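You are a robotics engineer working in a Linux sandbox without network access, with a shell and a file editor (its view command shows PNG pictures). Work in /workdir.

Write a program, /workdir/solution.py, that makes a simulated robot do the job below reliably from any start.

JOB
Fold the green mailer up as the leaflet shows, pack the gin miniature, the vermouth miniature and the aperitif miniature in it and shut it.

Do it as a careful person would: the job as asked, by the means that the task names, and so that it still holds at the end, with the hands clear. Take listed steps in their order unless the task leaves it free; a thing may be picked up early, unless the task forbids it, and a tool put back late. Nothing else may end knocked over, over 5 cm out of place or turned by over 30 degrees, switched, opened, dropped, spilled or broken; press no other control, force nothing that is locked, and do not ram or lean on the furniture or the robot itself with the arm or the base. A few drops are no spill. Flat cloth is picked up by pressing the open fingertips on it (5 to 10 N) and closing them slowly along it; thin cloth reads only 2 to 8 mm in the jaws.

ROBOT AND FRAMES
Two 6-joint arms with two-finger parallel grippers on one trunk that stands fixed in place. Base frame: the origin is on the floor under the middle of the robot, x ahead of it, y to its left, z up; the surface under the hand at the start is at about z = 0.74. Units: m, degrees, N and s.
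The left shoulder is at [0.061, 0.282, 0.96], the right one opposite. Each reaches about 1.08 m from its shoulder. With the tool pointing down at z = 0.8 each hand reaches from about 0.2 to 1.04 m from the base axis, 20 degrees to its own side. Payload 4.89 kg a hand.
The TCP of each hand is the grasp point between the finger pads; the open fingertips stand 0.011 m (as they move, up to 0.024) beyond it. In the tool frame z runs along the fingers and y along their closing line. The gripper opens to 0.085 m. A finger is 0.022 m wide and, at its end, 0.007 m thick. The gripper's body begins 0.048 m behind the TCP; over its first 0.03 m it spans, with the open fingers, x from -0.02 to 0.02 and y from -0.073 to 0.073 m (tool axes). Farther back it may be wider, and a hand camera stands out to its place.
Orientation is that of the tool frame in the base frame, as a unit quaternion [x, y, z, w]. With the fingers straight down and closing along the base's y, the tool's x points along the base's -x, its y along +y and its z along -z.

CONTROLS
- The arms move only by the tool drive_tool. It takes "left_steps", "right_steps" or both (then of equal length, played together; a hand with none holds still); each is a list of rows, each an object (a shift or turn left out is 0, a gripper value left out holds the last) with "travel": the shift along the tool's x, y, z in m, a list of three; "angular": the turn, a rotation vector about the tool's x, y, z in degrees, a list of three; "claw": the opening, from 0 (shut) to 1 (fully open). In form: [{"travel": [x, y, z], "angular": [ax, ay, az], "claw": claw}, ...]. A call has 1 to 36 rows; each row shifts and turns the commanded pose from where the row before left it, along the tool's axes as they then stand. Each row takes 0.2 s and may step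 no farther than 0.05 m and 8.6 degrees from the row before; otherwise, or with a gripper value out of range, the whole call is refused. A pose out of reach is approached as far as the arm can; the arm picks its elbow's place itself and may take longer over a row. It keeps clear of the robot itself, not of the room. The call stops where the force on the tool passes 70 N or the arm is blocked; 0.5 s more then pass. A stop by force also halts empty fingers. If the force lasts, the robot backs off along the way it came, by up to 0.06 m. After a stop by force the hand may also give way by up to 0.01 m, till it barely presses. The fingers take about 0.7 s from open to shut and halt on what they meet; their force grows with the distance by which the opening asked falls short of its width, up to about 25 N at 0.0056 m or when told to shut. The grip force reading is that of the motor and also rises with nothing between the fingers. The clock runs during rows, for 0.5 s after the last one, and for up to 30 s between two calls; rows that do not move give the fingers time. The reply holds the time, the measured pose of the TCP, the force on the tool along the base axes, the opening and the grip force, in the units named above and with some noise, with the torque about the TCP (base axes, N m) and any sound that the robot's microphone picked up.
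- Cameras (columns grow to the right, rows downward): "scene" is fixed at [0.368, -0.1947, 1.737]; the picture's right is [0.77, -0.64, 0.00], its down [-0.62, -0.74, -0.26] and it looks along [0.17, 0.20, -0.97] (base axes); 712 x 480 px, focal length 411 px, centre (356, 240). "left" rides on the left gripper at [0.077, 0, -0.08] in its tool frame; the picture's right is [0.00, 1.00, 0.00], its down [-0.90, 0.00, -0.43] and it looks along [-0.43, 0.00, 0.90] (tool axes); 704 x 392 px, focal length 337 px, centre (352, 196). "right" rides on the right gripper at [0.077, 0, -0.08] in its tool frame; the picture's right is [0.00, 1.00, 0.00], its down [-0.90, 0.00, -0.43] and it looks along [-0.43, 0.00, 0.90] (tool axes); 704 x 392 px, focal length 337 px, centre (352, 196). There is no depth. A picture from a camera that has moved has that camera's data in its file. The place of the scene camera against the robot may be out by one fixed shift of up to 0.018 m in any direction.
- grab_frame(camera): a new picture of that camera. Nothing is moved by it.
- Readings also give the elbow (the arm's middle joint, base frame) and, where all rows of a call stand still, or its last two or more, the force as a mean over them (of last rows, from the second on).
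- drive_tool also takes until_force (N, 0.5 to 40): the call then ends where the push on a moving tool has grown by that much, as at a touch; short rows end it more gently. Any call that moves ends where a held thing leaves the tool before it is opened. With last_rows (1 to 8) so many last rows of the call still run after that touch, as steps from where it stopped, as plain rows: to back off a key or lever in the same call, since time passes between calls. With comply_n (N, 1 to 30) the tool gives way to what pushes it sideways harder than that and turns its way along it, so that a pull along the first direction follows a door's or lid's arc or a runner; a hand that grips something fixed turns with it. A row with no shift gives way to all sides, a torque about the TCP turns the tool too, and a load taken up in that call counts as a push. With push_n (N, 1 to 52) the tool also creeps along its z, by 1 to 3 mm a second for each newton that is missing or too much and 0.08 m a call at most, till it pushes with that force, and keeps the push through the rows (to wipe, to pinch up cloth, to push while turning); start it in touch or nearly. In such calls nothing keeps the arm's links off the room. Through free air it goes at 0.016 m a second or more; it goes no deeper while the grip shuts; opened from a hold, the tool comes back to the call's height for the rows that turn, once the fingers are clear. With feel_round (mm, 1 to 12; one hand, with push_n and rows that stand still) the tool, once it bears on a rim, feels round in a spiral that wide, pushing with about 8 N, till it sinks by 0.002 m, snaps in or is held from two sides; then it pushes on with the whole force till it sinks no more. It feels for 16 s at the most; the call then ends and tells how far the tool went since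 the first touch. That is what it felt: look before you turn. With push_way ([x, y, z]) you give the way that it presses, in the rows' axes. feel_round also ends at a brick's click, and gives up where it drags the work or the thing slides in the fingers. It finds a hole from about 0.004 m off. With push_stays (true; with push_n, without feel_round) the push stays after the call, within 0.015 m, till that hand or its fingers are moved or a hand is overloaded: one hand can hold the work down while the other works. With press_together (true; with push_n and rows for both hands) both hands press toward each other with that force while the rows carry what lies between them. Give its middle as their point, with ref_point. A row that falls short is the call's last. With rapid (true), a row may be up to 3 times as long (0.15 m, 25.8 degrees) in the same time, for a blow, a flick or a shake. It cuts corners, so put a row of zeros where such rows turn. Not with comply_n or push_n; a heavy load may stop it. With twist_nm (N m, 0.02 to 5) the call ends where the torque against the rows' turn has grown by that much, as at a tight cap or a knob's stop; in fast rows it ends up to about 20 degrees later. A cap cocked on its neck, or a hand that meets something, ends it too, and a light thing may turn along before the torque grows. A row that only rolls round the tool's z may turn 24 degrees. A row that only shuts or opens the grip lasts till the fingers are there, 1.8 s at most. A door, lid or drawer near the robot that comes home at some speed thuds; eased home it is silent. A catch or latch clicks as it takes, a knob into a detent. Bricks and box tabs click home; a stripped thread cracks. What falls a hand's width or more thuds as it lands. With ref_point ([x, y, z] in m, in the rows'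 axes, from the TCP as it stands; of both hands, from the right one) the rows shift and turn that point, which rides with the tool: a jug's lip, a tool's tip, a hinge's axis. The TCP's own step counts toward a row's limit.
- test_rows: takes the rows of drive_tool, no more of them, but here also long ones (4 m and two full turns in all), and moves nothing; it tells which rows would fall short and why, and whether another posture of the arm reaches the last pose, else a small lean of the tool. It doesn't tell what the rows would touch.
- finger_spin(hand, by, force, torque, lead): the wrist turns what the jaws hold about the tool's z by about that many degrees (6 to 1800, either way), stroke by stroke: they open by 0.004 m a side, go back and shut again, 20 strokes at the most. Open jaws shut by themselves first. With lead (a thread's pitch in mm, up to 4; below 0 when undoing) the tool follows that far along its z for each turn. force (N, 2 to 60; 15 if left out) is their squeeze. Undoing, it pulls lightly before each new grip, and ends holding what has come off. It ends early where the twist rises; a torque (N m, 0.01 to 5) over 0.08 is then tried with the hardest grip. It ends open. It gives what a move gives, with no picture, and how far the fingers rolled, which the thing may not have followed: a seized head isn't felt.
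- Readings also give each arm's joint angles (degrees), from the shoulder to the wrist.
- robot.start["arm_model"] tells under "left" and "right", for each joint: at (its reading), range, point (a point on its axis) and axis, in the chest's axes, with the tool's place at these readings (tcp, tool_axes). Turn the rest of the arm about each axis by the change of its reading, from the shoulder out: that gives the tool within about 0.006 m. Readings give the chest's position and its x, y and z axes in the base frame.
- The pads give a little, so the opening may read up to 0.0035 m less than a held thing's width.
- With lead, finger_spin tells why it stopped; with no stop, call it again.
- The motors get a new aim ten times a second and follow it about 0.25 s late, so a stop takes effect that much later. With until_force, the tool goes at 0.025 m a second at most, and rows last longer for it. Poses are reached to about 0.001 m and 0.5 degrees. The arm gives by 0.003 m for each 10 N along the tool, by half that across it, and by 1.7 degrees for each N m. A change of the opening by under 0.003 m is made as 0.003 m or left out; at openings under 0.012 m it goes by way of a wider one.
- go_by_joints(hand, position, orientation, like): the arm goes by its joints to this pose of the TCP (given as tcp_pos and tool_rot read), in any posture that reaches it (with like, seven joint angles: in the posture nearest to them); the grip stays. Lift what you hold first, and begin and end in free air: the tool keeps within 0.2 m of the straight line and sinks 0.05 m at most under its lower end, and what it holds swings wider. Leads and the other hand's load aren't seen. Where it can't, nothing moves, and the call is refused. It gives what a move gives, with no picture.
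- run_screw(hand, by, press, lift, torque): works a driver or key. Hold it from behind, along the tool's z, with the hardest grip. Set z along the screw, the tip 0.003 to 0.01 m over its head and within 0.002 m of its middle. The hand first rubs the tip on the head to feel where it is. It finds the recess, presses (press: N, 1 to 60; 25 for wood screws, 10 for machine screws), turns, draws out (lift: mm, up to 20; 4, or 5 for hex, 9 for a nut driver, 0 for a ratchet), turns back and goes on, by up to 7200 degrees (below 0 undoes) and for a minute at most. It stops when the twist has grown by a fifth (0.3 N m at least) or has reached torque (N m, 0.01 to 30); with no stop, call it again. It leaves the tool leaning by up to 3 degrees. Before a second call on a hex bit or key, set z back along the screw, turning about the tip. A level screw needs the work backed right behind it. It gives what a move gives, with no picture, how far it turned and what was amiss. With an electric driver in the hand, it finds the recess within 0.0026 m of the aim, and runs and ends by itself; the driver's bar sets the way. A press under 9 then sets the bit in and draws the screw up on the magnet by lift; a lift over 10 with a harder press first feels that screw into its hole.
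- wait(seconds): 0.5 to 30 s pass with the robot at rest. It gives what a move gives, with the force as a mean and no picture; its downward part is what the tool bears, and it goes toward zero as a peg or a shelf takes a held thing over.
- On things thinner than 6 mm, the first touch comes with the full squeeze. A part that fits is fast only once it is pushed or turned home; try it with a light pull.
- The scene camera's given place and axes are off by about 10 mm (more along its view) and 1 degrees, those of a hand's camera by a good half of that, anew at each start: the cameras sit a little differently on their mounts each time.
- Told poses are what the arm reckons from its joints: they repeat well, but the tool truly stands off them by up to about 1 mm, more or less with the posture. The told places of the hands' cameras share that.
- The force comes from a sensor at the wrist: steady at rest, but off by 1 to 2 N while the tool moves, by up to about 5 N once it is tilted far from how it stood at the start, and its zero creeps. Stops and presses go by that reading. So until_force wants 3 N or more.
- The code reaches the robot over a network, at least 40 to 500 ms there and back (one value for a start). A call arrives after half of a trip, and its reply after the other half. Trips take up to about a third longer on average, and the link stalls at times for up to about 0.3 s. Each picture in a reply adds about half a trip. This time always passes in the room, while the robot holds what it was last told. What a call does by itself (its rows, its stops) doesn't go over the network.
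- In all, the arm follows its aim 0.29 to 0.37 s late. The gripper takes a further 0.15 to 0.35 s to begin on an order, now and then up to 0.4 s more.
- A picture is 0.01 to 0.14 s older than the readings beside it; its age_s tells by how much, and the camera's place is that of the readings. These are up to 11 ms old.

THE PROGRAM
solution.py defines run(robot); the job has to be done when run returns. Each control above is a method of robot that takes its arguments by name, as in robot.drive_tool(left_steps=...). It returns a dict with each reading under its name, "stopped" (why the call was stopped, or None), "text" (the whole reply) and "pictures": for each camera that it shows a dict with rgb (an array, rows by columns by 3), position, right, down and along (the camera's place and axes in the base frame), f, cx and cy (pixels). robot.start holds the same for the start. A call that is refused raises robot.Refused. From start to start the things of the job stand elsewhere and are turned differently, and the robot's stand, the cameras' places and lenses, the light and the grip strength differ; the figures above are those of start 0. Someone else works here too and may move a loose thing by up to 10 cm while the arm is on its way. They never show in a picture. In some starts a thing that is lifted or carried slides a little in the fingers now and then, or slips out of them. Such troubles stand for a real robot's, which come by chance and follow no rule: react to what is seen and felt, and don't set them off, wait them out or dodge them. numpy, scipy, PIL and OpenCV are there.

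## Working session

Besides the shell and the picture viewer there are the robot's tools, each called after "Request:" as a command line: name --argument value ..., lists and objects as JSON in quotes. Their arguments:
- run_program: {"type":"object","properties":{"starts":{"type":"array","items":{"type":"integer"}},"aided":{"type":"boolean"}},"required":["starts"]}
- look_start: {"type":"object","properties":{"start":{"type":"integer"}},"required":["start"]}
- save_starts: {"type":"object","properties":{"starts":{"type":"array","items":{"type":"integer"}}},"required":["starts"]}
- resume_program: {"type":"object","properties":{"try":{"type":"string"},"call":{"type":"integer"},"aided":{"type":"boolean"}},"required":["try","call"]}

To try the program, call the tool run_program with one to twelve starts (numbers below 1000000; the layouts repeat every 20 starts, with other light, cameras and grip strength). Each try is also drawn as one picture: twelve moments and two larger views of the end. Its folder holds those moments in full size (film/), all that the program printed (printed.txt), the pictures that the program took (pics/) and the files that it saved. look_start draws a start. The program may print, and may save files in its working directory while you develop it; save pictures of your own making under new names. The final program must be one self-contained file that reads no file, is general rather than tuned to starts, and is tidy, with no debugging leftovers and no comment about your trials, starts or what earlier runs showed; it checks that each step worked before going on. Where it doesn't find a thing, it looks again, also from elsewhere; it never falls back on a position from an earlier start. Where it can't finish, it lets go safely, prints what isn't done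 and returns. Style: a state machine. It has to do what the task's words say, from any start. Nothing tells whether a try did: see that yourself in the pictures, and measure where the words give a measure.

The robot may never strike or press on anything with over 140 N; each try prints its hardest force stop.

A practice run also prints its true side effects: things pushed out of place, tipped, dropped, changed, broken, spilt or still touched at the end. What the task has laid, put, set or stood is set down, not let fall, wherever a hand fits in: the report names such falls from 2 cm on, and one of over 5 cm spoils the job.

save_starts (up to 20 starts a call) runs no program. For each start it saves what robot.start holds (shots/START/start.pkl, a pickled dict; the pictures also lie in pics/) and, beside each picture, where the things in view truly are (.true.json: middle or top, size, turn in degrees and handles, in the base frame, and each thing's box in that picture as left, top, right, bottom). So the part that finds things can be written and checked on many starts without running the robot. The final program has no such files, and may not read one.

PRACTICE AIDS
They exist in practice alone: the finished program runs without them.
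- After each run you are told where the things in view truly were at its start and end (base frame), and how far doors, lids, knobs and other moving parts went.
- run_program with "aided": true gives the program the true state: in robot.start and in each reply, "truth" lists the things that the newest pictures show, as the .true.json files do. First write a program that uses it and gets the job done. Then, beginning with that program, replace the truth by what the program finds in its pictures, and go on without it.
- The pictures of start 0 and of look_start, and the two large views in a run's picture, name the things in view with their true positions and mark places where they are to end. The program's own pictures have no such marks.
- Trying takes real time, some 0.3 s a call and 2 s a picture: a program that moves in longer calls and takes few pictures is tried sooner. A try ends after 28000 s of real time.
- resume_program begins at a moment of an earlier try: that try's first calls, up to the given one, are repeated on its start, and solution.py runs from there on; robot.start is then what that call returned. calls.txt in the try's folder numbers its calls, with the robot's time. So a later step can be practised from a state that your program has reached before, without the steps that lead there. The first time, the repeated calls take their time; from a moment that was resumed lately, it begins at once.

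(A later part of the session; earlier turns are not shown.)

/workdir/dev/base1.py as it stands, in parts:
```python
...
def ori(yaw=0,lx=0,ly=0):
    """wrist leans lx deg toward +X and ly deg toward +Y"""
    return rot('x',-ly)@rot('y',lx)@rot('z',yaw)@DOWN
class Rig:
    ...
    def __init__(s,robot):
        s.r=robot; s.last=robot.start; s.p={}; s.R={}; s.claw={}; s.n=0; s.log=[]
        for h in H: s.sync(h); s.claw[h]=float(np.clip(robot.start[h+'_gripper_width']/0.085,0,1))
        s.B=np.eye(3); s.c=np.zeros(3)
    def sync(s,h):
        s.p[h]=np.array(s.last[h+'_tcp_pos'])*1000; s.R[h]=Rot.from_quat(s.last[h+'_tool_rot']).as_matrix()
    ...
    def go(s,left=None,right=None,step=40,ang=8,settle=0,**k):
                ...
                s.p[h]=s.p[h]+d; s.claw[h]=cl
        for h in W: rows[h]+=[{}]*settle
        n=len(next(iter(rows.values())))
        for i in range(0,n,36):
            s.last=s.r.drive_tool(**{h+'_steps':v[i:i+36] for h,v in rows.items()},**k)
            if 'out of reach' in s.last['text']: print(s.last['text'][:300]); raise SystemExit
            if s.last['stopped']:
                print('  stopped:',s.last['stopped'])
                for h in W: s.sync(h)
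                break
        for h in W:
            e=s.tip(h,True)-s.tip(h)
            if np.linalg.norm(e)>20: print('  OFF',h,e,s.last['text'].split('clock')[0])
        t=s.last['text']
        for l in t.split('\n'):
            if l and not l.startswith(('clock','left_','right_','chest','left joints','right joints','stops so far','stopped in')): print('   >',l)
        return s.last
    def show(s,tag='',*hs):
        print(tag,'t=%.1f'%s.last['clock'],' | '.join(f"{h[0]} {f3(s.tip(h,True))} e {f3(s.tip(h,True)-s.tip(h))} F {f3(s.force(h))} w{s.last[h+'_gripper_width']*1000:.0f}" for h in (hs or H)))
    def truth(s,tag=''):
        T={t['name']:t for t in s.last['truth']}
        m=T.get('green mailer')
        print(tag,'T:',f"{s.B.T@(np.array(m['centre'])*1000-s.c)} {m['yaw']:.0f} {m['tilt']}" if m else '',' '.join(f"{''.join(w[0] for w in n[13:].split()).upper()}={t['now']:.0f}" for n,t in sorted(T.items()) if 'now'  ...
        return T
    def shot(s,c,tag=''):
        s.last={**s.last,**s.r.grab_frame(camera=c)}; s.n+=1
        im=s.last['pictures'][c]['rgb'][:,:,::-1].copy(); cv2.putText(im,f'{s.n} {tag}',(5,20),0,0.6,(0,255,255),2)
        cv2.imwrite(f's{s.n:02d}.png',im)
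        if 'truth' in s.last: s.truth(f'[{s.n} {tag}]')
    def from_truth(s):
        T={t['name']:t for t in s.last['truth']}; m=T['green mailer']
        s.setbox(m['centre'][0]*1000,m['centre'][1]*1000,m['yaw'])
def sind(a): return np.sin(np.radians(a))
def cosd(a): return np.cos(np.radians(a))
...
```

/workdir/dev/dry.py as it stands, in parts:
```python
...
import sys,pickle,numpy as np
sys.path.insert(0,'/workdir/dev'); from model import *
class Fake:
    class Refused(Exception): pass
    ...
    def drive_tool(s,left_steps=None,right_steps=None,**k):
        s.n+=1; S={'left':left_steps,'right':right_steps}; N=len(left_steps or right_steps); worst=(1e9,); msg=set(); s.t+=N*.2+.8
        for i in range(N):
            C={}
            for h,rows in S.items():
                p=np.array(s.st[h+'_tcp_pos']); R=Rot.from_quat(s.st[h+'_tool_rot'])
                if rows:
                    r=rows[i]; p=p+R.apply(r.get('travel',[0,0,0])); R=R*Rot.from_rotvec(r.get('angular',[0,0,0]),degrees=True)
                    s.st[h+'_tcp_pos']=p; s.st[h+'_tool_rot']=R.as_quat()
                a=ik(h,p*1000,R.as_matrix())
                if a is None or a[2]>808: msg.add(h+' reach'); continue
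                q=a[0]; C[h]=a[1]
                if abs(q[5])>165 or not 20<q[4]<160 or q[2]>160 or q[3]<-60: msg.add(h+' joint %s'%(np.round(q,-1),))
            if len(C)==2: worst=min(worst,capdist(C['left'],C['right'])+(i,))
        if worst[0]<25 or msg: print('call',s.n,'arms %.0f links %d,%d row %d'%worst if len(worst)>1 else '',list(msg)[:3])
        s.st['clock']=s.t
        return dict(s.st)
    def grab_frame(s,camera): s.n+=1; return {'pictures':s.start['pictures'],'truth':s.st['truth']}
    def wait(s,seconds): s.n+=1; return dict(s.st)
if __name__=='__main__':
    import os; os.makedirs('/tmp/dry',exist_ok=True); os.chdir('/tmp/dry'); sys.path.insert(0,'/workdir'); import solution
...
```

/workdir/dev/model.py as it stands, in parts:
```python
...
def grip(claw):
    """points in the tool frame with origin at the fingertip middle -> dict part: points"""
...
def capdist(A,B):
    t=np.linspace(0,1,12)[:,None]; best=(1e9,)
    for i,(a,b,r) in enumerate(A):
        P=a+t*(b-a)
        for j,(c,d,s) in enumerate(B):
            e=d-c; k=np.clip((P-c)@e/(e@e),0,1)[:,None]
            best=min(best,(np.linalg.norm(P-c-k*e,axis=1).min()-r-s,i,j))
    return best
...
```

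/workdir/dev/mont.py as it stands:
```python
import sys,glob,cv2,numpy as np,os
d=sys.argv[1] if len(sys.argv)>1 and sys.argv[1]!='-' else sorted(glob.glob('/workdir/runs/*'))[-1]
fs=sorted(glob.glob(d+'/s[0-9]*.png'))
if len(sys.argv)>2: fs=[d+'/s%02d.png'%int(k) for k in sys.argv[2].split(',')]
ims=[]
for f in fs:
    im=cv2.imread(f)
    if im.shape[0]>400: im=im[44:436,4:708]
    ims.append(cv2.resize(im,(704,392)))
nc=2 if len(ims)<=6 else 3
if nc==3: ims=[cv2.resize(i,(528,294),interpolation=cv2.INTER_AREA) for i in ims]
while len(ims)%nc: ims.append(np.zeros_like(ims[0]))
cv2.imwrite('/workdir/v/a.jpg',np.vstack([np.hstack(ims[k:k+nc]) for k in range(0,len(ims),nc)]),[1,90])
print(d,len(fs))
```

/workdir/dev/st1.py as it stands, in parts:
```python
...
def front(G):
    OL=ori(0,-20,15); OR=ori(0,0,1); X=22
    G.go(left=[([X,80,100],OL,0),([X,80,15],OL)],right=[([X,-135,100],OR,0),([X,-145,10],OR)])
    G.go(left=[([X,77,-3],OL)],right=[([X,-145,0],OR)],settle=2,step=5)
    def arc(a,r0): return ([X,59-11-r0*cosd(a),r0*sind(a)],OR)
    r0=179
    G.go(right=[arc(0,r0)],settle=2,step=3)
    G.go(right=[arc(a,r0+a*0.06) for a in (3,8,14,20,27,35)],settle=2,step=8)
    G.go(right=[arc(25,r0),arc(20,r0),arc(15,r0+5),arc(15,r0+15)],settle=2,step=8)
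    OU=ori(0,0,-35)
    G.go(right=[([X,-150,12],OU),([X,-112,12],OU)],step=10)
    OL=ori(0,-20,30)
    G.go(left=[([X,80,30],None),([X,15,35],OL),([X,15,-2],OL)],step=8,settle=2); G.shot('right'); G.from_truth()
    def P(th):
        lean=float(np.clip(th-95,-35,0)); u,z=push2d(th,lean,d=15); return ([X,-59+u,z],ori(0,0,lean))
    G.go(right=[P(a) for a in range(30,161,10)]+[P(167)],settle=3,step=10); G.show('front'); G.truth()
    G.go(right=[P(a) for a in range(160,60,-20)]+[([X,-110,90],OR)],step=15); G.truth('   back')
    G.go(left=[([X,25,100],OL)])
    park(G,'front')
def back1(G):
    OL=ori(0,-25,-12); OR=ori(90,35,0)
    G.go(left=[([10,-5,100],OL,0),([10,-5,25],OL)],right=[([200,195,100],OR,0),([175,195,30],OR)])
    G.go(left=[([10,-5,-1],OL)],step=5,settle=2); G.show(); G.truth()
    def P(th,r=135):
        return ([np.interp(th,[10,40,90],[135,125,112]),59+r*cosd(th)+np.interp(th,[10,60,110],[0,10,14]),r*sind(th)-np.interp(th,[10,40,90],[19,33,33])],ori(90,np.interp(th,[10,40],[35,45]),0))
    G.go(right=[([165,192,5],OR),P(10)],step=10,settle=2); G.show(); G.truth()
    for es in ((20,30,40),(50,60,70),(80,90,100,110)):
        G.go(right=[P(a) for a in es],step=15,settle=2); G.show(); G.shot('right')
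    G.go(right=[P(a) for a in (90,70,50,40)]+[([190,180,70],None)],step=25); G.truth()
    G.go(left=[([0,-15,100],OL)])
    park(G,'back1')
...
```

```bash
cd /workdir && dev/L; python3 dev/mont.py
```

```text
[1 ] T: [0.7 3.9 1. ] -80 0 BW=9 FW=28 LOW=1 ROW=1
  stopped: stopped in row 22 (left hand): the force on the tool passed its limit at 70 N (the readings are from after the stop); the commanded pose is now the measured one
front t=27.7 l 23.1,13.9,9.1 e 1.8,2.9,11.1 F -0.8,-0.7,11.0 w10 | r 21.8,-29.7,35.1 e 0.0,0.0,0.0 F 0.4,-1.1,3.5 w0
 T: [0.4 8.1 1. ] -81 0 BW=9 FW=136 LFE=-6 RFE=-6 ROW=1
   back T: [0.4 8.1 1. ] -81 0 BW=9 FW=74 LFE=-5 RFE=-5 ROW=1
[2 front] T: [ 0.6  9.  11. ] -81 9 FW=74 LFE=-5 RFE=-5
== end of front t=34.7
 t=40.7 l 10.2,-3.2,8.1 e 0.2,1.8,9.1 F 0.3,0.5,0.1 w0 | r 175.3,195.1,26.2 e 0.3,0.1,-3.8 F 1.4,-0.5,1.2 w0
 T: [-0.2 -1.   3. ] -81 1 BW=9 FW=74 LFE=-5 RFE=-5
 t=43.2 l 10.2,-3.3,8.4 e 0.2,1.7,9.4 F 0.3,0.6,-0.1 w0 | r 138.7,193.1,6.6 e 3.7,1.2,2.2 F 8.5,-1.1,13.3 w0
 T: [-1.3 -1.8  2. ] -80 0 BW=9 FW=74 LFE=-5 RFE=-5
 t=45.5 l 10.2,-3.2,8.1 e 0.2,1.8,9.1 F 0.3,0.8,-0.2 w0 | r 125.2,168.7,50.7 e 0.2,0.2,-3.1 F 1.9,-0.5,1.2 w0
[3 ] T: [-9.2 -6.7  3. ] -79 1 BW=9 FW=74 LFE=-5 RFE=-5 RLW=1
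 t=48.1 l 10.2,-3.2,8.2 e 0.2,1.8,9.2 F 0.5,0.7,-0.1 w0 | r 117.7,116.6,91.3 e 0.5,0.6,-2.6 F 1.6,-0.8,1.0 w0
[4 ] T: [-9.2 -6.7  3. ] -79 1 BW=9 FW=74 LFE=-5 RFE=-5 RLW=1
 t=51.0 l 10.2,-3.2,8.1 e 0.2,1.8,9.1 F 0.4,0.6,0.0 w0 | r 112.7,27.5,91.2 e 0.7,0.7,-2.6 F 1.9,-1.2,1.4 w0
[5 ] T: [-9.2 -6.7  3. ] -79 1 BW=9 FW=74 LFE=-5 RFE=-5
 T: [-9.2 -6.7  3. ] -79 1 BW=9 FW=74 LFE=-5 RFE=-5 RLW=1
[6 back1] T: [-9.  -5.7 10. ] -79 9 FW=74 LFE=-5 RFE=-5
== end of back1 t=58.4
 t=66.6 l -145.4,-13.2,8.1 e -0.4,1.8,9.1 F 0.3,-0.3,2.9 w0 | r -9.3,250.9,157.4 e 0.7,0.9,-2.6 F 0.8,-0.6,0.9 w0
 T: [-0.2 -1.   1. ] -79 0 BW=9 FW=74 LFE=-5
 t=71.0 l -145.5,-13.2,8.1 e -0.5,1.8,9.1 F 0.5,0.1,3.5 w0 | r -8.9,-53.0,176.4 e 1.1,1.5,-1.2 F 0.9,-0.1,0.3 w0
[7 ] T: [-0.2 -1.   1. ] -79 0 BW=9 FW=74 LFE=-5 RFE=-5
 t=75.1 l -145.4,-13.2,8.1 e -0.4,1.8,9.1 F 0.7,0.5,3.4 w0 | r -9.6,22.1,31.6 e 0.4,0.5,-1.1 F 0.6,-0.7,0.2 w0
 T: [-0.2 -1.   1. ] -79 0 BW=9 FW=74 LFE=-5 RFE=-5
 t=77.0 l -145.5,-13.2,8.1 e -0.5,1.8,9.1 F 0.2,0.2,3.6 w0 | r -9.7,14.6,13.6 e 0.3,0.9,-1.7 F 0.9,-0.5,0.4 w0
[8 ] T: [-0.2 -1.   1. ] -79 0 BW=9 FW=74 LFE=-5 RFE=-5
 T: [-0.2 -1.   1. ] -79 0 BW=9 FW=74 LFE=-5 RFE=-5 RLW=1
[9 back2] T: [ 0.  0. 11.] -79 9 FW=74 LFE=-5 RFE=-5
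== end of back2 t=87.9
ear t=101.4 r 100.8,-18.6,16.0 e 0.8,0.4,-2.0 F 1.8,-1.5,0.6 w0
[10 ] T: [-11.3  25.6   1. ] -62 0 BW=9 FW=84 LFE=-5 RFE=4
ear t=105.2 r 48.7,-50.1,18.8 e 0.7,0.9,0.8 F 4.5,-1.1,5.8 w0
[11 ] T: [-28.4  32.    1. ] -56 0 BW=8 FW=69 LFE=-5 RFE=2
 T: [-26.7  35.7   1. ] -54 0 BW=8 FW=74 LFE=-5 RFE=1
ear t=117.7 r 100.8,19.1,16.3 e 0.8,0.1,-1.7 F 1.7,0.2,1.5 w0
[12 ] T: [-25.5  31.4   1. ] -58 0 BW=8 FW=63 LFE=-5 RFE=-7
ear t=121.4 r 48.3,51.0,15.5 e 0.3,0.0,-2.5 F 0.3,-0.3,0.3 w0
[13 ] T: [-26.6  30.6   1. ] -59 0 BW=8 FW=62 LFE=-5 RFE=-2
 T: [-26.6  30.6   1. ] -59 0 BW=8 FW=62 LFE=-5 RFE=-2
[14 ears1] T: [-26.6  30.6   3. ] -59 1 FW=62 LFE=-5 RFE=-2
== end of ears1 t=129.5
ear t=143.2 l -100.3,-17.4,26.7 e -0.3,1.6,8.7 F 0.0,-0.1,0.2 w0
[15 ] T: [-0.3  1.4  1. ] -59 0 BW=8 FW=85 LFE=88 RFE=-2
ear t=147.7 l -48.3,-49.0,26.5 e -0.3,2.0,8.5 F 0.5,0.5,1.2 w0
[16 ] T: [-0.3  1.4  1. ] -59 0 BW=8 FW=61 LFE=166 RFE=-2
 T: [-0.3  1.4  1. ] -59 0 BW=8 FW=61 LFE=91 RFE=-2
ear t=160.3 l -100.9,21.0,25.9 e -0.9,2.0,7.9 F 0.7,0.5,0.4 w0
[17 ] T: [-0.3  1.4  1. ] -59 0 BW=8 FW=61 LFE=91 RFE=-2
ear t=164.0 l -48.4,52.7,26.0 e -0.4,1.7,8.0 F -0.5,-0.3,0.1 w0
[18 ] T: [-0.3  1.4  1. ] -59 0 BW=8 FW=61 LFE=91 L=-1 RFE=-2
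 T: [-0.3  1.4  1. ] -59 0 BW=8 FW=61 LFE=91 RFE=-2
[19 ears-1] T: [0.5 0.9 3. ] -59 1 FW=61 LFE=91 RFE=-2
== end of ears-1 t=172.3
/workdir/runs/016_start9 19
```

```bash
cd /workdir && python3 - <<'E'
s=open('dev/dry.py').read()
s=s.replace("from model import *","from model import *\nfrom scipy.spatial import cKDTree")
s=s.replace("            C={}\n","            C={}; P={}\n")
s=s.replace("                a=ik(h","""                if rows: s.claw[h]=r.get('claw',s.claw[h])
                c=s.claw[h]; P[h]=(p*1000+R.as_matrix()[:,2]*(np.sqrt(57.5**2-(c*42.6-5.7)**2)-33),R,c)
                a=ik(h""")
s=s.replace("            if len(C)==2: worst=min(worst,capdist(C['left'],C['right'])+(i,))","""            if len(C)==2: worst=min(worst,capdist(C['left'],C['right'])+(i,))
            if np.linalg.norm(P['left'][0]-P['right'][0])<300:
                Q={h:{n:R.apply(v[::5])+p for n,v in grip(c).items()} for h,(p,R,c) in P.items()}
                T=cKDTree(np.vstack(list(Q['right'].values()))); names=sum([[n]*len(v) for n,v in Q['right'].items()],[])
                for n,v in Q['left'].items():
                    d,j=T.query(v,distance_upper_bound=20); m=d.argmin()
                    if d[m]<20: gg=min(gg,(round(d[m]),n,names[j[m]],i))""")
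s=s.replace("worst=(1e9,);","worst=(1e9,); gg=(99,);").replace("if worst[0]<25 or msg:","if worst[0]<25 or msg or gg[0]<20:").replace("list(msg)[:3])","list(msg)[:3],gg)")
open('dev/dry.py','w').write(s)
s=open('dev/base1.py').read()
s=s.replace("for h in W: s.sync(h)\n                break","for h in H: s.sync(h)\n                break")
open('dev/base1.py','w').write(s)
E
python3 dev/dry.py
```

```text
call 9 arms 14 links 5,5 row 21 [] (1, 'cam', 'body', 19)
call 10 arms 17 links 5,5 row 0 [] (1, 'cam', 'link', 0)
calls 71 time 170
```

```bash
cd /workdir && python3 - <<'E'
s=open('dev/st1.py').read()
s=s.replace("OL=ori(0,-20,15); OR=ori(0,0,1); X=22","OL=ori(-90,-20,15); OR=ori(0,0,1); X=22")
s=s.replace("    OL=ori(0,-20,30)\n    G.go(left=[([X,80,30],None),([X,15,35],OL),([X,15,-2],OL)]","    OL=ori(-90,-25,22)\n    G.go(left=[([X,80,30],None),([X-10,20,35],OL),([X-10,20,-2],OL)]")
open('dev/st1.py','w').write(s)
E
dev/mk 'G.from_truth(); front(G); back1(G); back2(G); ears(G,1); ears(G,-1)'; python3 dev/dry.py
```

```text
call 9 arms 14 links 5,5 row 21 [] (4, 'link', 'link', 21)
call 10 arms 18 links 5,5 row 0 [] (8, 'link', 'link', 0)
calls 71 time 171
```

Request:
run_program --starts '[9]' --aided true

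```text
start 9: the program ran to its end; ended at 172 s after 71 calls; force stops 1, the hardest at 70 N; side effects: none; picture: runs/017_start9/film.png
truly, at the start (base frame, m): green mailer middle [0.551, 0.015, 0.741], turned -80.0 degrees; gin miniature middle [0.777, 0.257, 0.75], turned 93.0 degrees; green mailer inside top [0.555, 0.016, 0.743], turned -80.0 degrees; vermouth miniature middle [0.693, 0.346, 0.75], turned -60.0 degrees; aperitif miniature middle [0.698, -0.203, 0.75], turned -96.0 degrees; green mailer right inner wall middle [0.584, -0.179, 0.741], turned to 0.0 degrees (shut 90.0, open 0.0); green mailer right wall top middle [0.578, -0.144, 0.741], turned to 0.0 degrees (shut 90.0, open 0.0); green mailer right back ear middle [0.659, -0.084, 0.741], turned to 0.0 degrees (shut 90.0, open 0.0); green mailer right outer wall middle [0.572, -0.109, 0.741], turned to -0.0 degrees (shut 90.0, open 0.0); green mailer right lid wing middle [0.748, -0.059, 0.741], turned to 0.0 degrees (shut 90.0, open 0.0); green mailer left inner wall middle [0.517, 0.21, 0.741], turned to 0.0 degrees (shut 90.0, open 0.0); green mailer right front ear middle [0.482, -0.115, 0.741], turned to -0.0 degrees (shut 90.0, open 0.0); green mailer left wall top middle [0.523, 0.175, 0.741], turned to 0.0 degrees (shut 90.0, open 0.0); green mailer left back ear middle [0.62, 0.145, 0.741], turned to 0.0 degrees (shut 90.0, open 0.0); green mailer left outer wall middle [0.529, 0.139, 0.741], turned to -0.0 degrees (shut 90.0, open 0.0); green mailer back wall middle [0.641, 0.031, 0.741], turned to -0.0 degrees (shut 90.0, open 0.0)
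truly, at the end (base frame, m): green mailer middle [0.565, 0.018, 0.749], turned -79.0 degrees; gin miniature middle [0.777, 0.257, 0.75], turned 93.0 degrees; green mailer inside top [0.569, 0.018, 0.75], turned -79.0 degrees; vermouth miniature middle [0.693, 0.346, 0.75], turned -60.0 degrees; aperitif miniature middle [0.707, -0.203, 0.75], turned -97.0 degrees; green mailer right front ear middle [0.534, -0.079, 0.795], turned to 91.6 degrees (shut 90.0, open 0.0); green mailer left front ear middle [0.501, 0.096, 0.795], turned to 91.8 degrees (shut 90.0, open 0.0); green mailer right inner wall middle [0.601, -0.176, 0.749], turned to -0.1 degrees (shut 90.0, open 0.0); green mailer left inner wall middle [0.528, 0.211, 0.75], turned to 0.0 degrees (shut 90.0, open 0.0); green mailer right wall top middle [0.595, -0.141, 0.749], turned to -0.1 degrees (shut 90.0, open 0.0); green mailer left wall top middle [0.535, 0.177, 0.749], turned to 1.1 degrees (shut 90.0, open 0.0); green mailer right outer wall middle [0.588, -0.106, 0.749], turned to 0.1 degrees (shut 90.0, open 0.0); green mailer left outer wall middle [0.542, 0.141, 0.749], turned to 0.0 degrees (shut 90.0, open 0.0); green mailer right back ear middle [0.674, -0.08, 0.742], turned to -0.2 degrees (shut 90.0, open 0.0); green mailer left back ear middle [0.632, 0.148, 0.742], turned to 0.0 degrees (shut 90.0, open 0.0); green mailer front wall middle [0.494, 0.004, 0.785], turned to 57.5 degrees (shut 90.0, open 0.0)
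truly, parts that move: green mailer right inner wall turns from 90 (shut) to 0 (open) degrees: 0 at the start, -0.1 to 0 on the way, -0.1 at the end; green mailer right wall top turns from 90 (shut) to 0 (open) degrees: 0 at the start, -0.1 to 0 on the way, -0.1 at the end; green mailer right back ear turns from 90 (shut) to 0 (open) degrees: 0 at the start, -0.6 to 0.1 on the way, -0.2 at the end; green mailer right outer wall turns from 90 (shut) to 0 (open) degrees: -0 at the start, -0 to 2.1 on the way, 0.1 at the end; green mailer right lid wing turns from 90 (shut) to 0 (open) degrees: 0 at the start, 0 to 23.2 on the way, 23.2 at the end; green mailer left inner wall turns from 90 (shut) to 0 (open) degrees: 0 at the start, 0 to 0 on the way, 0 at the end; green mailer right front ear turns from 90 (shut) to 0 (open) degrees: -0 at the start, -5.2 to 172 on the way, 91.6 at the end; green mailer left wall top turns from 90 (shut) to 0 (open) degrees: 0 at the start, 0 to 1.3 on the way, 1.1 at the end
```

```bash
cd /workdir && dev/L; python3 dev/mont.py
```

```text
[1 ] T: [0.7 3.9 1. ] -80 0 BW=10 FW=28 LOW=1 ROW=1
  stopped: stopped in row 22 (left hand): the force on the tool passed its limit at 70 N (the readings are from after the stop); the commanded pose is now the measured one
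front t=27.8 l 10.8,19.0,7.2 e 0.0,0.0,0.0 F -1.8,0.4,6.2 w0 | r 21.7,-28.8,34.7 e 0.0,0.0,0.0 F 0.5,-1.2,3.7 w0
 T: [-0.6  8.2  1. ] -79 0 BW=9 FW=136 LFE=-5 RFE=-5
   back T: [0.4 8.1 1. ] -79 0 BW=9 FW=74 LFE=-4 RFE=-4
[2 front] T: [-0.4  9.2 11. ] -80 9 FW=74 LFE=-4 RFE=-4
== end of front t=35.5
 t=41.5 l 11.2,-5.7,4.5 e 1.2,-0.7,5.5 F -1.7,-1.8,15.0 w0 | r 175.3,194.0,27.5 e 0.3,-1.0,-2.5 F 1.7,-0.6,1.5 w0
 T: [ 0.8 -1.2  1. ] -80 0 BW=9 FW=74 LFE=-4 RFE=-4
 t=44.0 l 11.1,-5.6,4.5 e 1.1,-0.6,5.5 F -1.8,-1.4,14.7 w0 | r 137.3,191.2,6.6 e 2.3,-0.8,2.2 F 8.8,-1.7,9.8 w0
 T: [-0.2 -1.   1. ] -79 0 BW=10 FW=74 LFE=-4 RFE=-4 RLW=1
 t=46.3 l 11.0,-5.4,4.4 e 1.0,-0.4,5.4 F -2.5,-1.3,14.8 w0 | r 125.0,168.1,51.8 e -0.0,-0.4,-2.0 F 3.1,0.4,-0.4 w0
[3 ] T: [0. 0. 1.] -79 0 BW=25 FW=74 LFE=-4 L=5 RFE=-4 RLW=20
 t=48.9 l 11.0,-5.4,4.5 e 1.0,-0.4,5.5 F -2.0,-1.1,14.6 w0 | r 117.5,115.4,91.9 e 0.3,-0.6,-1.9 F 1.9,-0.4,1.1 w0
[4 ] T: [0. 0. 1.] -79 0 BW=8 FW=74 LFE=-4 RFE=-4 RLW=23
 t=51.8 l 11.2,-5.3,4.5 e 1.2,-0.3,5.5 F -2.0,-1.1,15.0 w0 | r 111.7,26.3,92.1 e -0.3,-0.5,-1.7 F 2.0,-0.4,1.2 w0
[5 ] T: [0. 0. 1.] -79 0 BW=8 FW=74 LFE=-4 RFE=-4
 T: [0. 0. 1.] -79 0 BW=8 FW=74 LFE=-4 RFE=-4 RLW=23
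[6 back1] T: [0. 0. 8.] -79 6 FW=74 LFE=-4 RFE=-4
== end of back1 t=59.1
 t=66.8 l -144.3,-15.0,7.2 e 0.7,-0.0,8.2 F 0.0,-4.6,24.4 w0 | r -9.9,248.9,159.4 e 0.1,-1.1,-0.6 F 1.2,-0.0,0.3 w0
 T: [0. 0. 2.] -79 0 BW=8 FW=74 LFE=-4 LWT=1 L=-2 RLW=23
 t=71.1 l -144.3,-14.9,7.2 e 0.7,0.1,8.2 F 0.1,-4.4,24.6 w0 | r -9.7,-55.4,176.9 e 0.3,-0.8,-0.8 F 1.1,-0.1,0.7 w0
[7 ] T: [0. 0. 2.] -79 0 BW=8 FW=74 LFE=-4 LWT=1 L=-2 RFE=-4
 t=75.2 l -144.2,-14.8,7.2 e 0.8,0.2,8.2 F -0.0,-4.3,24.5 w0 | r -10.4,21.2,32.1 e -0.4,-0.5,-0.7 F 0.9,-0.6,0.6 w0
 T: [0. 0. 2.] -79 0 BW=8 FW=74 LFE=-4 LWT=1 L=-2 RFE=-4
 t=77.1 l -144.2,-14.8,7.2 e 0.8,0.2,8.2 F 0.3,-4.2,24.5 w0 | r -10.2,13.4,14.8 e -0.2,-0.4,-0.6 F 0.9,-0.5,0.5 w0
[8 ] T: [0. 0. 2.] -79 0 BW=8 FW=74 LFE=-4 LWT=1 L=-2 RFE=-4
 T: [0. 0. 2.] -79 0 BW=8 FW=74 LFE=-4 LWT=1 L=-2 RFE=-4 RLW=23
[9 back2] T: [-1.   0.2  9. ] -79 7 FW=74 LFE=-4 LWT=1 RFE=-4
== end of back2 t=88.3
ear t=101.1 r 99.4,-19.3,16.1 e -0.6,-0.3,-1.9 F 2.2,-1.4,0.6 w0
[10 ] T: [0. 0. 1.] -79 0 BW=8 FW=78 LFE=-4 LWT=1 RFE=88
ear t=104.8 r 47.3,-50.4,17.3 e -0.7,0.6,-0.7 F 1.4,1.1,0.5 w0
[11 ] T: [ 1.  -0.2  1. ] -79 0 BW=8 FW=60 LFE=-4 LWT=1 RFE=172
 T: [ 1.  -0.2  1. ] -79 0 BW=8 FW=60 LFE=-4 LWT=1 RFE=92
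ear t=117.5 r 99.5,18.7,16.1 e -0.5,-0.3,-1.9 F 1.5,-0.5,1.2 w0
[12 ] T: [ 1.  -0.2  1. ] -79 0 BW=8 FW=60 LFE=-4 LWT=1 RFE=92
ear t=121.3 r 47.3,50.7,16.3 e -0.7,-0.3,-1.7 F 0.2,0.1,0.5 w0
[13 ] T: [ 1.  -0.2  1. ] -79 0 BW=8 FW=60 LFE=-4 LWT=1 L=-2 RFE=92
 T: [ 1.  -0.2  1. ] -79 0 BW=8 FW=60 LFE=-4 LWT=1 RFE=92
[14 ears1] T: [0. 0. 9.] -79 7 FW=60 LFE=-4 LWT=1 RFE=92
== end of ears1 t=129.4
ear t=143.3 l -100.0,-19.7,17.7 e -0.0,-0.7,-0.3 F -0.1,1.1,0.8 w0
[15 ] T: [0. 0. 1.] -79 0 BW=8 FW=78 LFE=87 LWT=1 RFE=92
ear t=146.9 l -48.4,-52.7,18.3 e -0.4,-1.7,0.3 F -0.4,1.6,1.4 w0
[16 ] T: [0. 0. 1.] -79 0 BW=8 FW=56 LFE=172 LWT=1 RFE=92
 T: [0. 0. 1.] -79 0 BW=8 FW=57 LFE=92 LWT=1 RFE=92
ear t=159.5 l -100.3,17.7,17.8 e -0.3,-1.3,-0.2 F 0.3,0.8,0.2 w0
[17 ] T: [0. 0. 1.] -79 0 BW=8 FW=57 LFE=92 LWT=1 RFE=92
ear t=163.3 l -47.9,49.2,18.5 e 0.1,-1.8,0.5 F 0.1,-0.5,-0.6 w0
[18 ] T: [0. 0. 1.] -79 0 BW=8 FW=57 LFE=92 LWT=1 L=-2 RFE=92
 T: [0. 0. 1.] -79 0 BW=8 FW=57 LFE=92 LWT=1 RFE=92
[19 ears-1] T: [0.2 1.  9. ] -79 7 FW=58 LFE=92 LWT=1 RFE=92
== end of ears-1 t=171.4
/workdir/runs/017_start9 19
```

```bash
cd /workdir && python3 - <<'E'
s=open('dev/st1.py').read()
s=s.replace("OL=ori(-90,-25,22)\n    G.go(left=[([X,80,30],None),([X-10,20,35],OL),([X-10,20,-2],OL)]","OL=ori(-90,-32,22)\n    G.go(left=[([X,80,30],None),([X-25,25,35],OL),([X-25,25,-2],OL)]")
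s=s.replace("""    G.go(right=[P(a) for a in range(30,161,10)]+[P(167)],settle=3,step=10); G.show('front'); G.truth()
""","""    G.go(right=[P(a) for a in range(30,141,10)],settle=2,step=10); G.show('front'); G.truth()
    for a in (150,160,168): G.go(right=[P(a)],settle=2,step=3); G.show('front'); G.truth()
""")
a=s.index("    def P(th,r=135):"); b=s.index("    G.go(left=[([0,-15,100],OL)])")
s=s[:a]+'''    def P(th,r=203):
        k=np.interp(th,[10,40,90],[0,0.7,1])
        return ([76-12*k,59+r*cosd(th)+np.interp(th,[10,60,110],[0,10,14]),r*sind(th)-22-8*k],ori(90,40,0))
    G.go(right=[([110,259,14],OR),P(10)],step=10,settle=2); G.show(); G.truth()
    for es in ((15,20,30,40),(50,60,70),(80,90,100,110)):
        G.go(right=[P(a) for a in es],step=20,settle=2); G.show(); G.shot('right')
    G.go(right=[P(a) for a in (90,70,50,40)]+[([150,230,130],None)],step=25); G.truth()
'''+s[b:]
s=s.replace("OL=ori(0,-25,-12); OR=ori(90,35,0)","OL=ori(-90,-30,-12); OR=ori(90,40,0)").replace("right=[([200,195,100],OR,0),([175,195,30],OR)])","right=[([150,250,100],OR,0),([120,259,30],OR)])").replace("([10,-5,-1],OL)","([10,-5,-3],OL)")
open('dev/st1.py','w').write(s)
E
dev/mk 'G.from_truth(); front(G); back1(G); back2(G)'; python3 dev/dry.py
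```

```text
call 11 arms 37 links 5,5 row 2 [] (13, 'link', 'link', 2)
call 12 arms 33 links 5,5 row 2 [] (10, 'link', 'link', 2)
call 13 arms 37 links 5,5 row 0 [] (13, 'link', 'link', 0)
calls 40 time 94
```

Request:
run_program --starts '[9]' --aided true

```text
start 9: the program ran to its end; ended at 95 s after 40 calls; force stops 0; side effects: none; picture: runs/018_start9/film.png
truly, at the start (base frame, m): green mailer middle [0.551, 0.015, 0.741], turned -80.0 degrees; gin miniature middle [0.777, 0.257, 0.75], turned 93.0 degrees; green mailer inside top [0.555, 0.016, 0.743], turned -80.0 degrees; vermouth miniature middle [0.693, 0.346, 0.75], turned -60.0 degrees; aperitif miniature middle [0.698, -0.203, 0.75], turned -96.0 degrees; green mailer right inner wall middle [0.584, -0.179, 0.741], turned to 0.0 degrees (shut 90.0, open 0.0); green mailer right wall top middle [0.578, -0.144, 0.741], turned to 0.0 degrees (shut 90.0, open 0.0); green mailer right back ear middle [0.659, -0.084, 0.741], turned to 0.0 degrees (shut 90.0, open 0.0); green mailer right outer wall middle [0.572, -0.109, 0.741], turned to -0.0 degrees (shut 90.0, open 0.0); green mailer right lid wing middle [0.748, -0.059, 0.741], turned to 0.0 degrees (shut 90.0, open 0.0); green mailer left inner wall middle [0.517, 0.21, 0.741], turned to 0.0 degrees (shut 90.0, open 0.0); green mailer right front ear middle [0.482, -0.115, 0.741], turned to -0.0 degrees (shut 90.0, open 0.0); green mailer left wall top middle [0.523, 0.175, 0.741], turned to 0.0 degrees (shut 90.0, open 0.0); green mailer left back ear middle [0.62, 0.145, 0.741], turned to 0.0 degrees (shut 90.0, open 0.0); green mailer left outer wall middle [0.529, 0.139, 0.741], turned to -0.0 degrees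 (shut 90.0, open 0.0); green mailer back wall middle [0.641, 0.031, 0.741], turned to -0.0 degrees (shut 90.0, open 0.0)
truly, at the end (base frame, m): green mailer middle [0.546, 0.012, 0.742], turned -81.0 degrees; gin miniature middle [0.777, 0.257, 0.75], turned 93.0 degrees; green mailer inside top [0.55, 0.013, 0.743], turned -81.0 degrees; vermouth miniature middle [0.693, 0.346, 0.75], turned -60.0 degrees; aperitif miniature middle [0.698, -0.203, 0.75], turned -96.0 degrees; green mailer right lid wing middle [0.625, -0.083, 0.863], turned to 0.1 degrees (shut 90.0, open 0.0); green mailer left lid wing middle [0.593, 0.127, 0.863], turned to 0.0 degrees (shut 90.0, open 0.0); green mailer tuck flap middle [0.6, 0.02, 0.948], turned to 1.3 degrees (shut 90.0, open 0.0); green mailer right front ear middle [0.486, -0.111, 0.77], turned to -28.8 degrees (shut 90.0, open 0.0); green mailer left front ear middle [0.452, 0.112, 0.77], turned to -30.4 degrees (shut 90.0, open 0.0); green mailer right inner wall middle [0.575, -0.183, 0.742], turned to 0.0 degrees (shut 90.0, open 0.0); green mailer left inner wall middle [0.517, 0.207, 0.742], turned to -0.0 degrees (shut 90.0, open 0.0); green mailer right wall top middle [0.57, -0.148, 0.742], turned to 0.0 degrees (shut 90.0, open 0.0); green mailer right back ear middle [0.631, -0.092, 0.772], turned to -9.9 degrees (shut 90.0, open 0.0); green mailer left wall top middle [0.522, 0.172, 0.742], turned to 1.2 degrees (shut 90.0, open 0.0); green mailer left back ear middle [0.596, 0.137, 0.772], turned to -9.9 degrees (shut 90.0, open 0.0)
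truly, parts that move: green mailer right inner wall turns from 90 (shut) to 0 (open) degrees: 0 at the start, 0 to 0 on the way, 0 at the end; green mailer right wall top turns from 90 (shut) to 0 (open) degrees: 0 at the start, 0 to 0 on the way, 0 at the end; green mailer right back ear turns from 90 (shut) to 0 (open) degrees: 0 at the start, -24.6 to 0.1 on the way, -9.9 at the end; green mailer right outer wall turns from 90 (shut) to 0 (open) degrees: -0 at the start, -0 to 2.1 on the way, 0.6 at the end; green mailer right lid wing turns from 90 (shut) to 0 (open) degrees: 0 at the start, 0 to 0.1 on the way, 0.1 at the end; green mailer left inner wall turns from 90 (shut) to 0 (open) degrees: 0 at the start, 0 to 0 on the way, -0 at the end; green mailer right front ear turns from 90 (shut) to 0 (open) degrees: -0 at the start, -74.6 to -0 on the way, -28.8 at the end; green mailer left wall top turns from 90 (shut) to 0 (open) degrees: 0 at the start, 0 to 1.2 on the way, 1.2 at the end
```

```bash
cd /workdir && dev/L; python3 dev/mont.py
```

```text
[1 ] T: [0.5 3.  1. ] -80 0 BW=10 FW=29 LOW=1 ROW=1
front t=27.7 l -3.1,23.7,7.7 e 0.4,1.6,9.7 F -0.1,-3.0,25.6 w0 | r 21.9,-33.3,36.3 e -0.1,-0.6,1.5 F 0.4,-4.7,4.2 w0
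 T: [0.2 1.  1. ] -79 0 BW=10 FW=137 LFE=-5 RFE=-5
front t=29.4 l -3.0,23.4,7.5 e 0.6,1.4,9.5 F 0.3,-2.5,25.3 w0 | r 22.0,-29.2,31.3 e -0.0,-1.8,3.5 F -1.1,-8.4,7.8 w0
 T: [0.2 1.  1. ] -79 0 BW=10 FW=145 LFE=-22 RFE=-22
front t=31.1 l -3.0,23.4,7.5 e 0.5,1.4,9.5 F 0.2,-2.2,25.6 w0 | r 21.9,-24.4,24.4 e -0.1,-0.9,4.4 F -1.2,-6.7,9.6 w0
 T: [0.2 1.  1. ] -79 0 BW=10 FW=154 LFE=-54 RFE=-54
front t=32.8 l -3.0,23.5,7.5 e 0.6,1.5,9.5 F 0.2,-1.9,25.2 w0 | r 21.9,-22.3,19.4 e -0.1,-0.9,6.0 F -1.3,-7.6,12.8 w0
 T: [0.2 1.  1. ] -79 0 BW=10 FW=160 LFE=-75 RFE=-75
   back T: [0.2 1.  1. ] -79 0 BW=10 FW=89 LFE=-36 RFE=-36
[2 front] T: [ 0.3  2.  11. ] -79 9 FW=89 LFE=-36 RFE=-36
== end of front t=40.4
 t=46.6 l 8.7,-4.5,10.1 e -1.3,0.5,13.1 F 2.2,5.3,33.6 w0 | r 120.2,259.4,30.6 e 0.2,0.4,0.6 F 2.0,-0.7,1.1 w0
 T: [-0.2 -1.   2. ] -79 0 BW=8 FW=80 LFE=-36 RFE=-36
 t=48.9 l 8.6,-4.5,9.9 e -1.4,0.5,12.9 F 2.0,5.1,33.3 w0 | r 75.7,259.2,13.8 e -0.3,0.3,0.6 F 2.6,-0.9,0.8 w0
 T: [-0.2 -1.   2. ] -79 0 BW=10 FW=80 LFE=-36 RFE=-36
 t=51.2 l 8.6,-4.6,10.1 e -1.4,0.4,13.1 F 1.1,3.5,34.4 w0 | r 68.0,220.4,103.8 e 0.4,-0.1,1.0 F 4.4,0.6,-0.2 w0
[3 ] T: [-0.4 -2.   5. ] -79 3 BW=29 FW=83 LFE=-34 LOW=1 L=9 RFE=-37
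 t=53.8 l 8.8,-4.7,9.9 e -1.2,0.3,12.9 F 0.8,2.7,34.3 w0 | r 65.5,139.4,162.0 e 0.0,0.2,0.3 F 2.5,0.5,0.5 w0
[4 ] T: [-0.4 -2.   4. ] -79 3 BW=60 FW=83 LFE=-34 LOW=1 L=10 RFE=-36
 t=56.7 l 9.9,-9.6,12.3 e -0.1,-4.6,15.3 F -6.6,-18.8,48.3 w0 | r 68.2,9.9,166.1 e 4.2,6.4,5.3 F 8.9,17.6,9.6 w0
[5 ] T: [ 2.6 -7.6  6. ] -82 4 BW=85 FW=81 LFE=-37 LOW=1 L=30 RFE=-21 ROW=2 TF=-7
 T: [  2.  -10.6   2. ] -81 0 BW=37 FW=78 LFE=-30 LOW=1 L=11 RFE=-29 ROW=1
[6 back1] T: [  1.  -10.4   2. ] -81 0 LFE=-30 LOW=1 RFE=-29 ROW=1
== end of back1 t=65.0
 t=74.3 l -145.9,-14.1,6.9 e -0.9,0.9,7.9 F -1.7,-3.7,22.6 w0 | r -9.9,250.2,159.9 e 0.1,0.2,-0.1 F 1.2,-0.4,0.6 w0
 T: [0. 0. 2.] -81 0 BW=37 FW=79 LFE=-30 LWT=1 L=11
 t=78.7 l -145.9,-14.0,7.0 e -0.9,1.0,8.0 F -1.8,-3.6,22.6 w0 | r -10.1,-54.0,177.9 e -0.1,0.6,0.3 F 0.5,0.1,1.0 w0
[7 ] T: [ 1.  -0.2  2. ] -81 0 BW=105 FW=79 LFE=-30 LWT=1 L=28 TF=2
 t=82.8 l -145.8,-14.0,6.9 e -0.8,1.0,7.9 F -1.4,-3.0,22.4 w0 | r -10.1,24.1,37.3 e -0.1,2.4,4.6 F 0.6,2.0,11.9 w0
 T: [ 1.  -0.2  1. ] -81 0 BW=140 FW=79 LBE=-7 LFE=-30 LWT=1 L=16 RBE=-7
 t=84.7 l -145.8,-14.0,7.0 e -0.8,1.0,8.0 F -1.3,-2.0,21.5 w0 | r -10.0,20.0,31.6 e 0.0,6.2,16.2 F 0.4,6.1,35.6 w0
[8 ] T: [ 1.  -0.2  1. ] -81 0 BW=148 FW=79 LBE=-25 LFE=-30 LWT=1 L=8 RBE=-25
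 T: [ 1.  -0.2  2. ] -81 0 BW=81 FW=79 LBE=-10 LFE=-30 LWT=1 L=15 TF=1
[9 back2] T: [0. 0. 2.] -81 0 LBE=-10 LFE=-30 LWT=1 RBE=-10 RFE=-29 TF=1
== end of back2 t=95.1
/workdir/runs/018_start9 9
```

View /workdir/v/a.jpg

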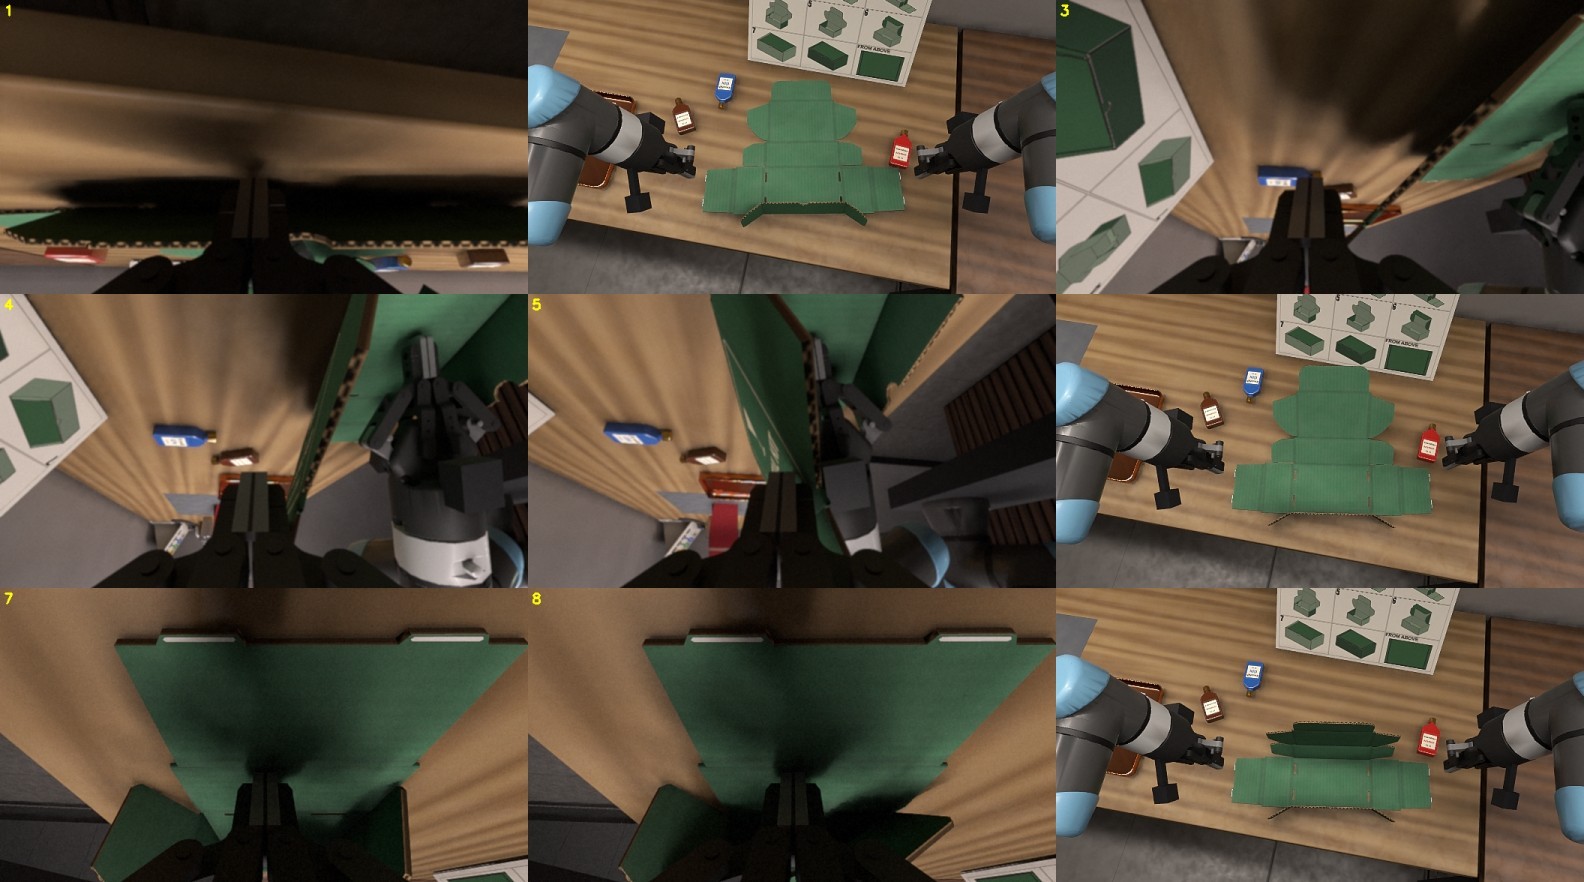

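```bash
cd /workdir && python3 - <<'E'
s=open('dev/base1.py').read()
s=s.replace("""    def from_truth(s):
""","""    def from_truth(s):
        if not any(t['name']=='green mailer' for t in s.last.get('truth',[])): s.shot('scene')
""")
s=s.replace("s.claw[h]=float(np.clip(robot.start[h+'_gripper_width']/0.085,0,1))","s.claw[h]=float(np.clip(s.last[h+'_gripper_width']/0.085,0,1))")
s=s.replace("s.r=robot; s.last=robot.start;","s.r=robot; s.last=robot.start if 'left_tcp_pos' in robot.start else {**robot.start,**robot.wait(seconds=0.5)};")
open('dev/base1.py','w').write(s)
E
dev/mk 'G.from_truth(); ears(G,1); ears(G,-1)'; tail -2 runs/018*/calls.txt
```

```text
39 95.1 s drive_tool
40 95.2 s grab_frame
```

Request:
resume_program --try "018_start9" --call 40 --aided true

```text
start 9: the program ran to its end; ended at 180 s after 34 calls; force stops 0; side effects: none; picture: runs/019_start9/film.png
truly, at the start (base frame, m): green mailer middle [0.551, 0.015, 0.741], turned -80.0 degrees; gin miniature middle [0.777, 0.257, 0.75], turned 93.0 degrees; green mailer inside top [0.555, 0.016, 0.743], turned -80.0 degrees; vermouth miniature middle [0.693, 0.346, 0.75], turned -60.0 degrees; aperitif miniature middle [0.698, -0.203, 0.75], turned -96.0 degrees; green mailer right inner wall middle [0.584, -0.179, 0.741], turned to 0.0 degrees (shut 90.0, open 0.0); green mailer right wall top middle [0.578, -0.144, 0.741], turned to 0.0 degrees (shut 90.0, open 0.0); green mailer right back ear middle [0.659, -0.084, 0.741], turned to 0.0 degrees (shut 90.0, open 0.0); green mailer right outer wall middle [0.572, -0.109, 0.741], turned to -0.0 degrees (shut 90.0, open 0.0); green mailer right lid wing middle [0.748, -0.059, 0.741], turned to 0.0 degrees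 (shut 90.0, open 0.0); green mailer left inner wall middle [0.517, 0.21, 0.741], turned to 0.0 degrees (shut 90.0, open 0.0); green mailer right front ear middle [0.482, -0.115, 0.741], turned to -0.0 degrees (shut 90.0, open 0.0); green mailer left wall top middle [0.523, 0.175, 0.741], turned to 0.0 degrees (shut 90.0, open 0.0); green mailer left back ear middle [0.62, 0.145, 0.741], turned to 0.0 degrees (shut 90.0, open 0.0); green mailer left outer wall middle [0.529, 0.139, 0.741], turned to -0.0 degrees (shut 90.0, open 0.0); green mailer back wall middle [0.641, 0.031, 0.741], turned to -0.0 degrees (shut 90.0, open 0.0)
truly, at the end (base frame, m): green mailer middle [0.641, 0.091, 0.742], turned -80.0 degrees; gin miniature middle [0.777, 0.257, 0.75], turned 93.0 degrees; green mailer inside top [0.645, 0.091, 0.743], turned -80.0 degrees; vermouth miniature middle [0.701, 0.348, 0.75], turned -58.0 degrees; aperitif miniature middle [0.73, -0.208, 0.75], turned -116.0 degrees; green mailer right lid wing middle [0.746, 0.001, 0.86], turned to 0.1 degrees (shut 90.0, open 0.0); green mailer tuck flap middle [0.737, 0.107, 0.945], turned to 0.8 degrees (shut 90.0, open 0.0); green mailer lid middle [0.728, 0.106, 0.86], turned to 12.6 degrees (shut 90.0, open 0.0); green mailer right back ear middle [0.733, -0.011, 0.769], turned to -9.9 degrees (shut 90.0, open 0.0); green mailer back wall middle [0.71, 0.103, 0.772], turned to 70.5 degrees (shut 90.0, open 0.0); green mailer left lid wing middle [0.71, 0.21, 0.86], turned to 0.0 degrees (shut 90.0, open 0.0); green mailer right outer wall middle [0.662, -0.033, 0.742], turned to 0.1 degrees (shut 90.0, open 0.0); green mailer right wall top middle [0.668, -0.069, 0.742], turned to 0.1 degrees (shut 90.0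, open 0.0); green mailer right inner wall middle [0.674, -0.104, 0.742], turned to 0.1 degrees (shut 90.0, open 0.0); mailer leaflet middle [0.975, 0.008, 0.873], turned -92.0 degrees; green mailer right front ear middle [0.572, -0.021, 0.77], turned to -69.4 degrees (shut 90.0, open 0.0)
truly, parts that move: green mailer right inner wall turns from 90 (shut) to 0 (open) degrees: 0 at the start, 0 to 0.1 on the way, 0.1 at the end; green mailer right wall top turns from 90 (shut) to 0 (open) degrees: 0 at the start, 0 to 0.1 on the way, 0.1 at the end; green mailer right back ear turns from 90 (shut) to 0 (open) degrees: 0 at the start, -24.6 to 0.1 on the way, -9.9 at the end; green mailer right outer wall turns from 90 (shut) to 0 (open) degrees: -0 at the start, -0 to 2.1 on the way, 0.1 at the end; green mailer right lid wing turns from 90 (shut) to 0 (open) degrees: 0 at the start, 0 to 0.1 on the way, 0.1 at the end; green mailer left inner wall turns from 90 (shut) to 0 (open) degrees: 0 at the start, 0 to 0 on the way, -0 at the end; green mailer right front ear turns from 90 (shut) to 0 (open) degrees: -0 at the start, -140 to -0 on the way, -69.4 at the end; green mailer left wall top turns from 90 (shut) to 0 (open) degrees: 0 at the start, 0 to 1.2 on the way, 0.5 at the end
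```

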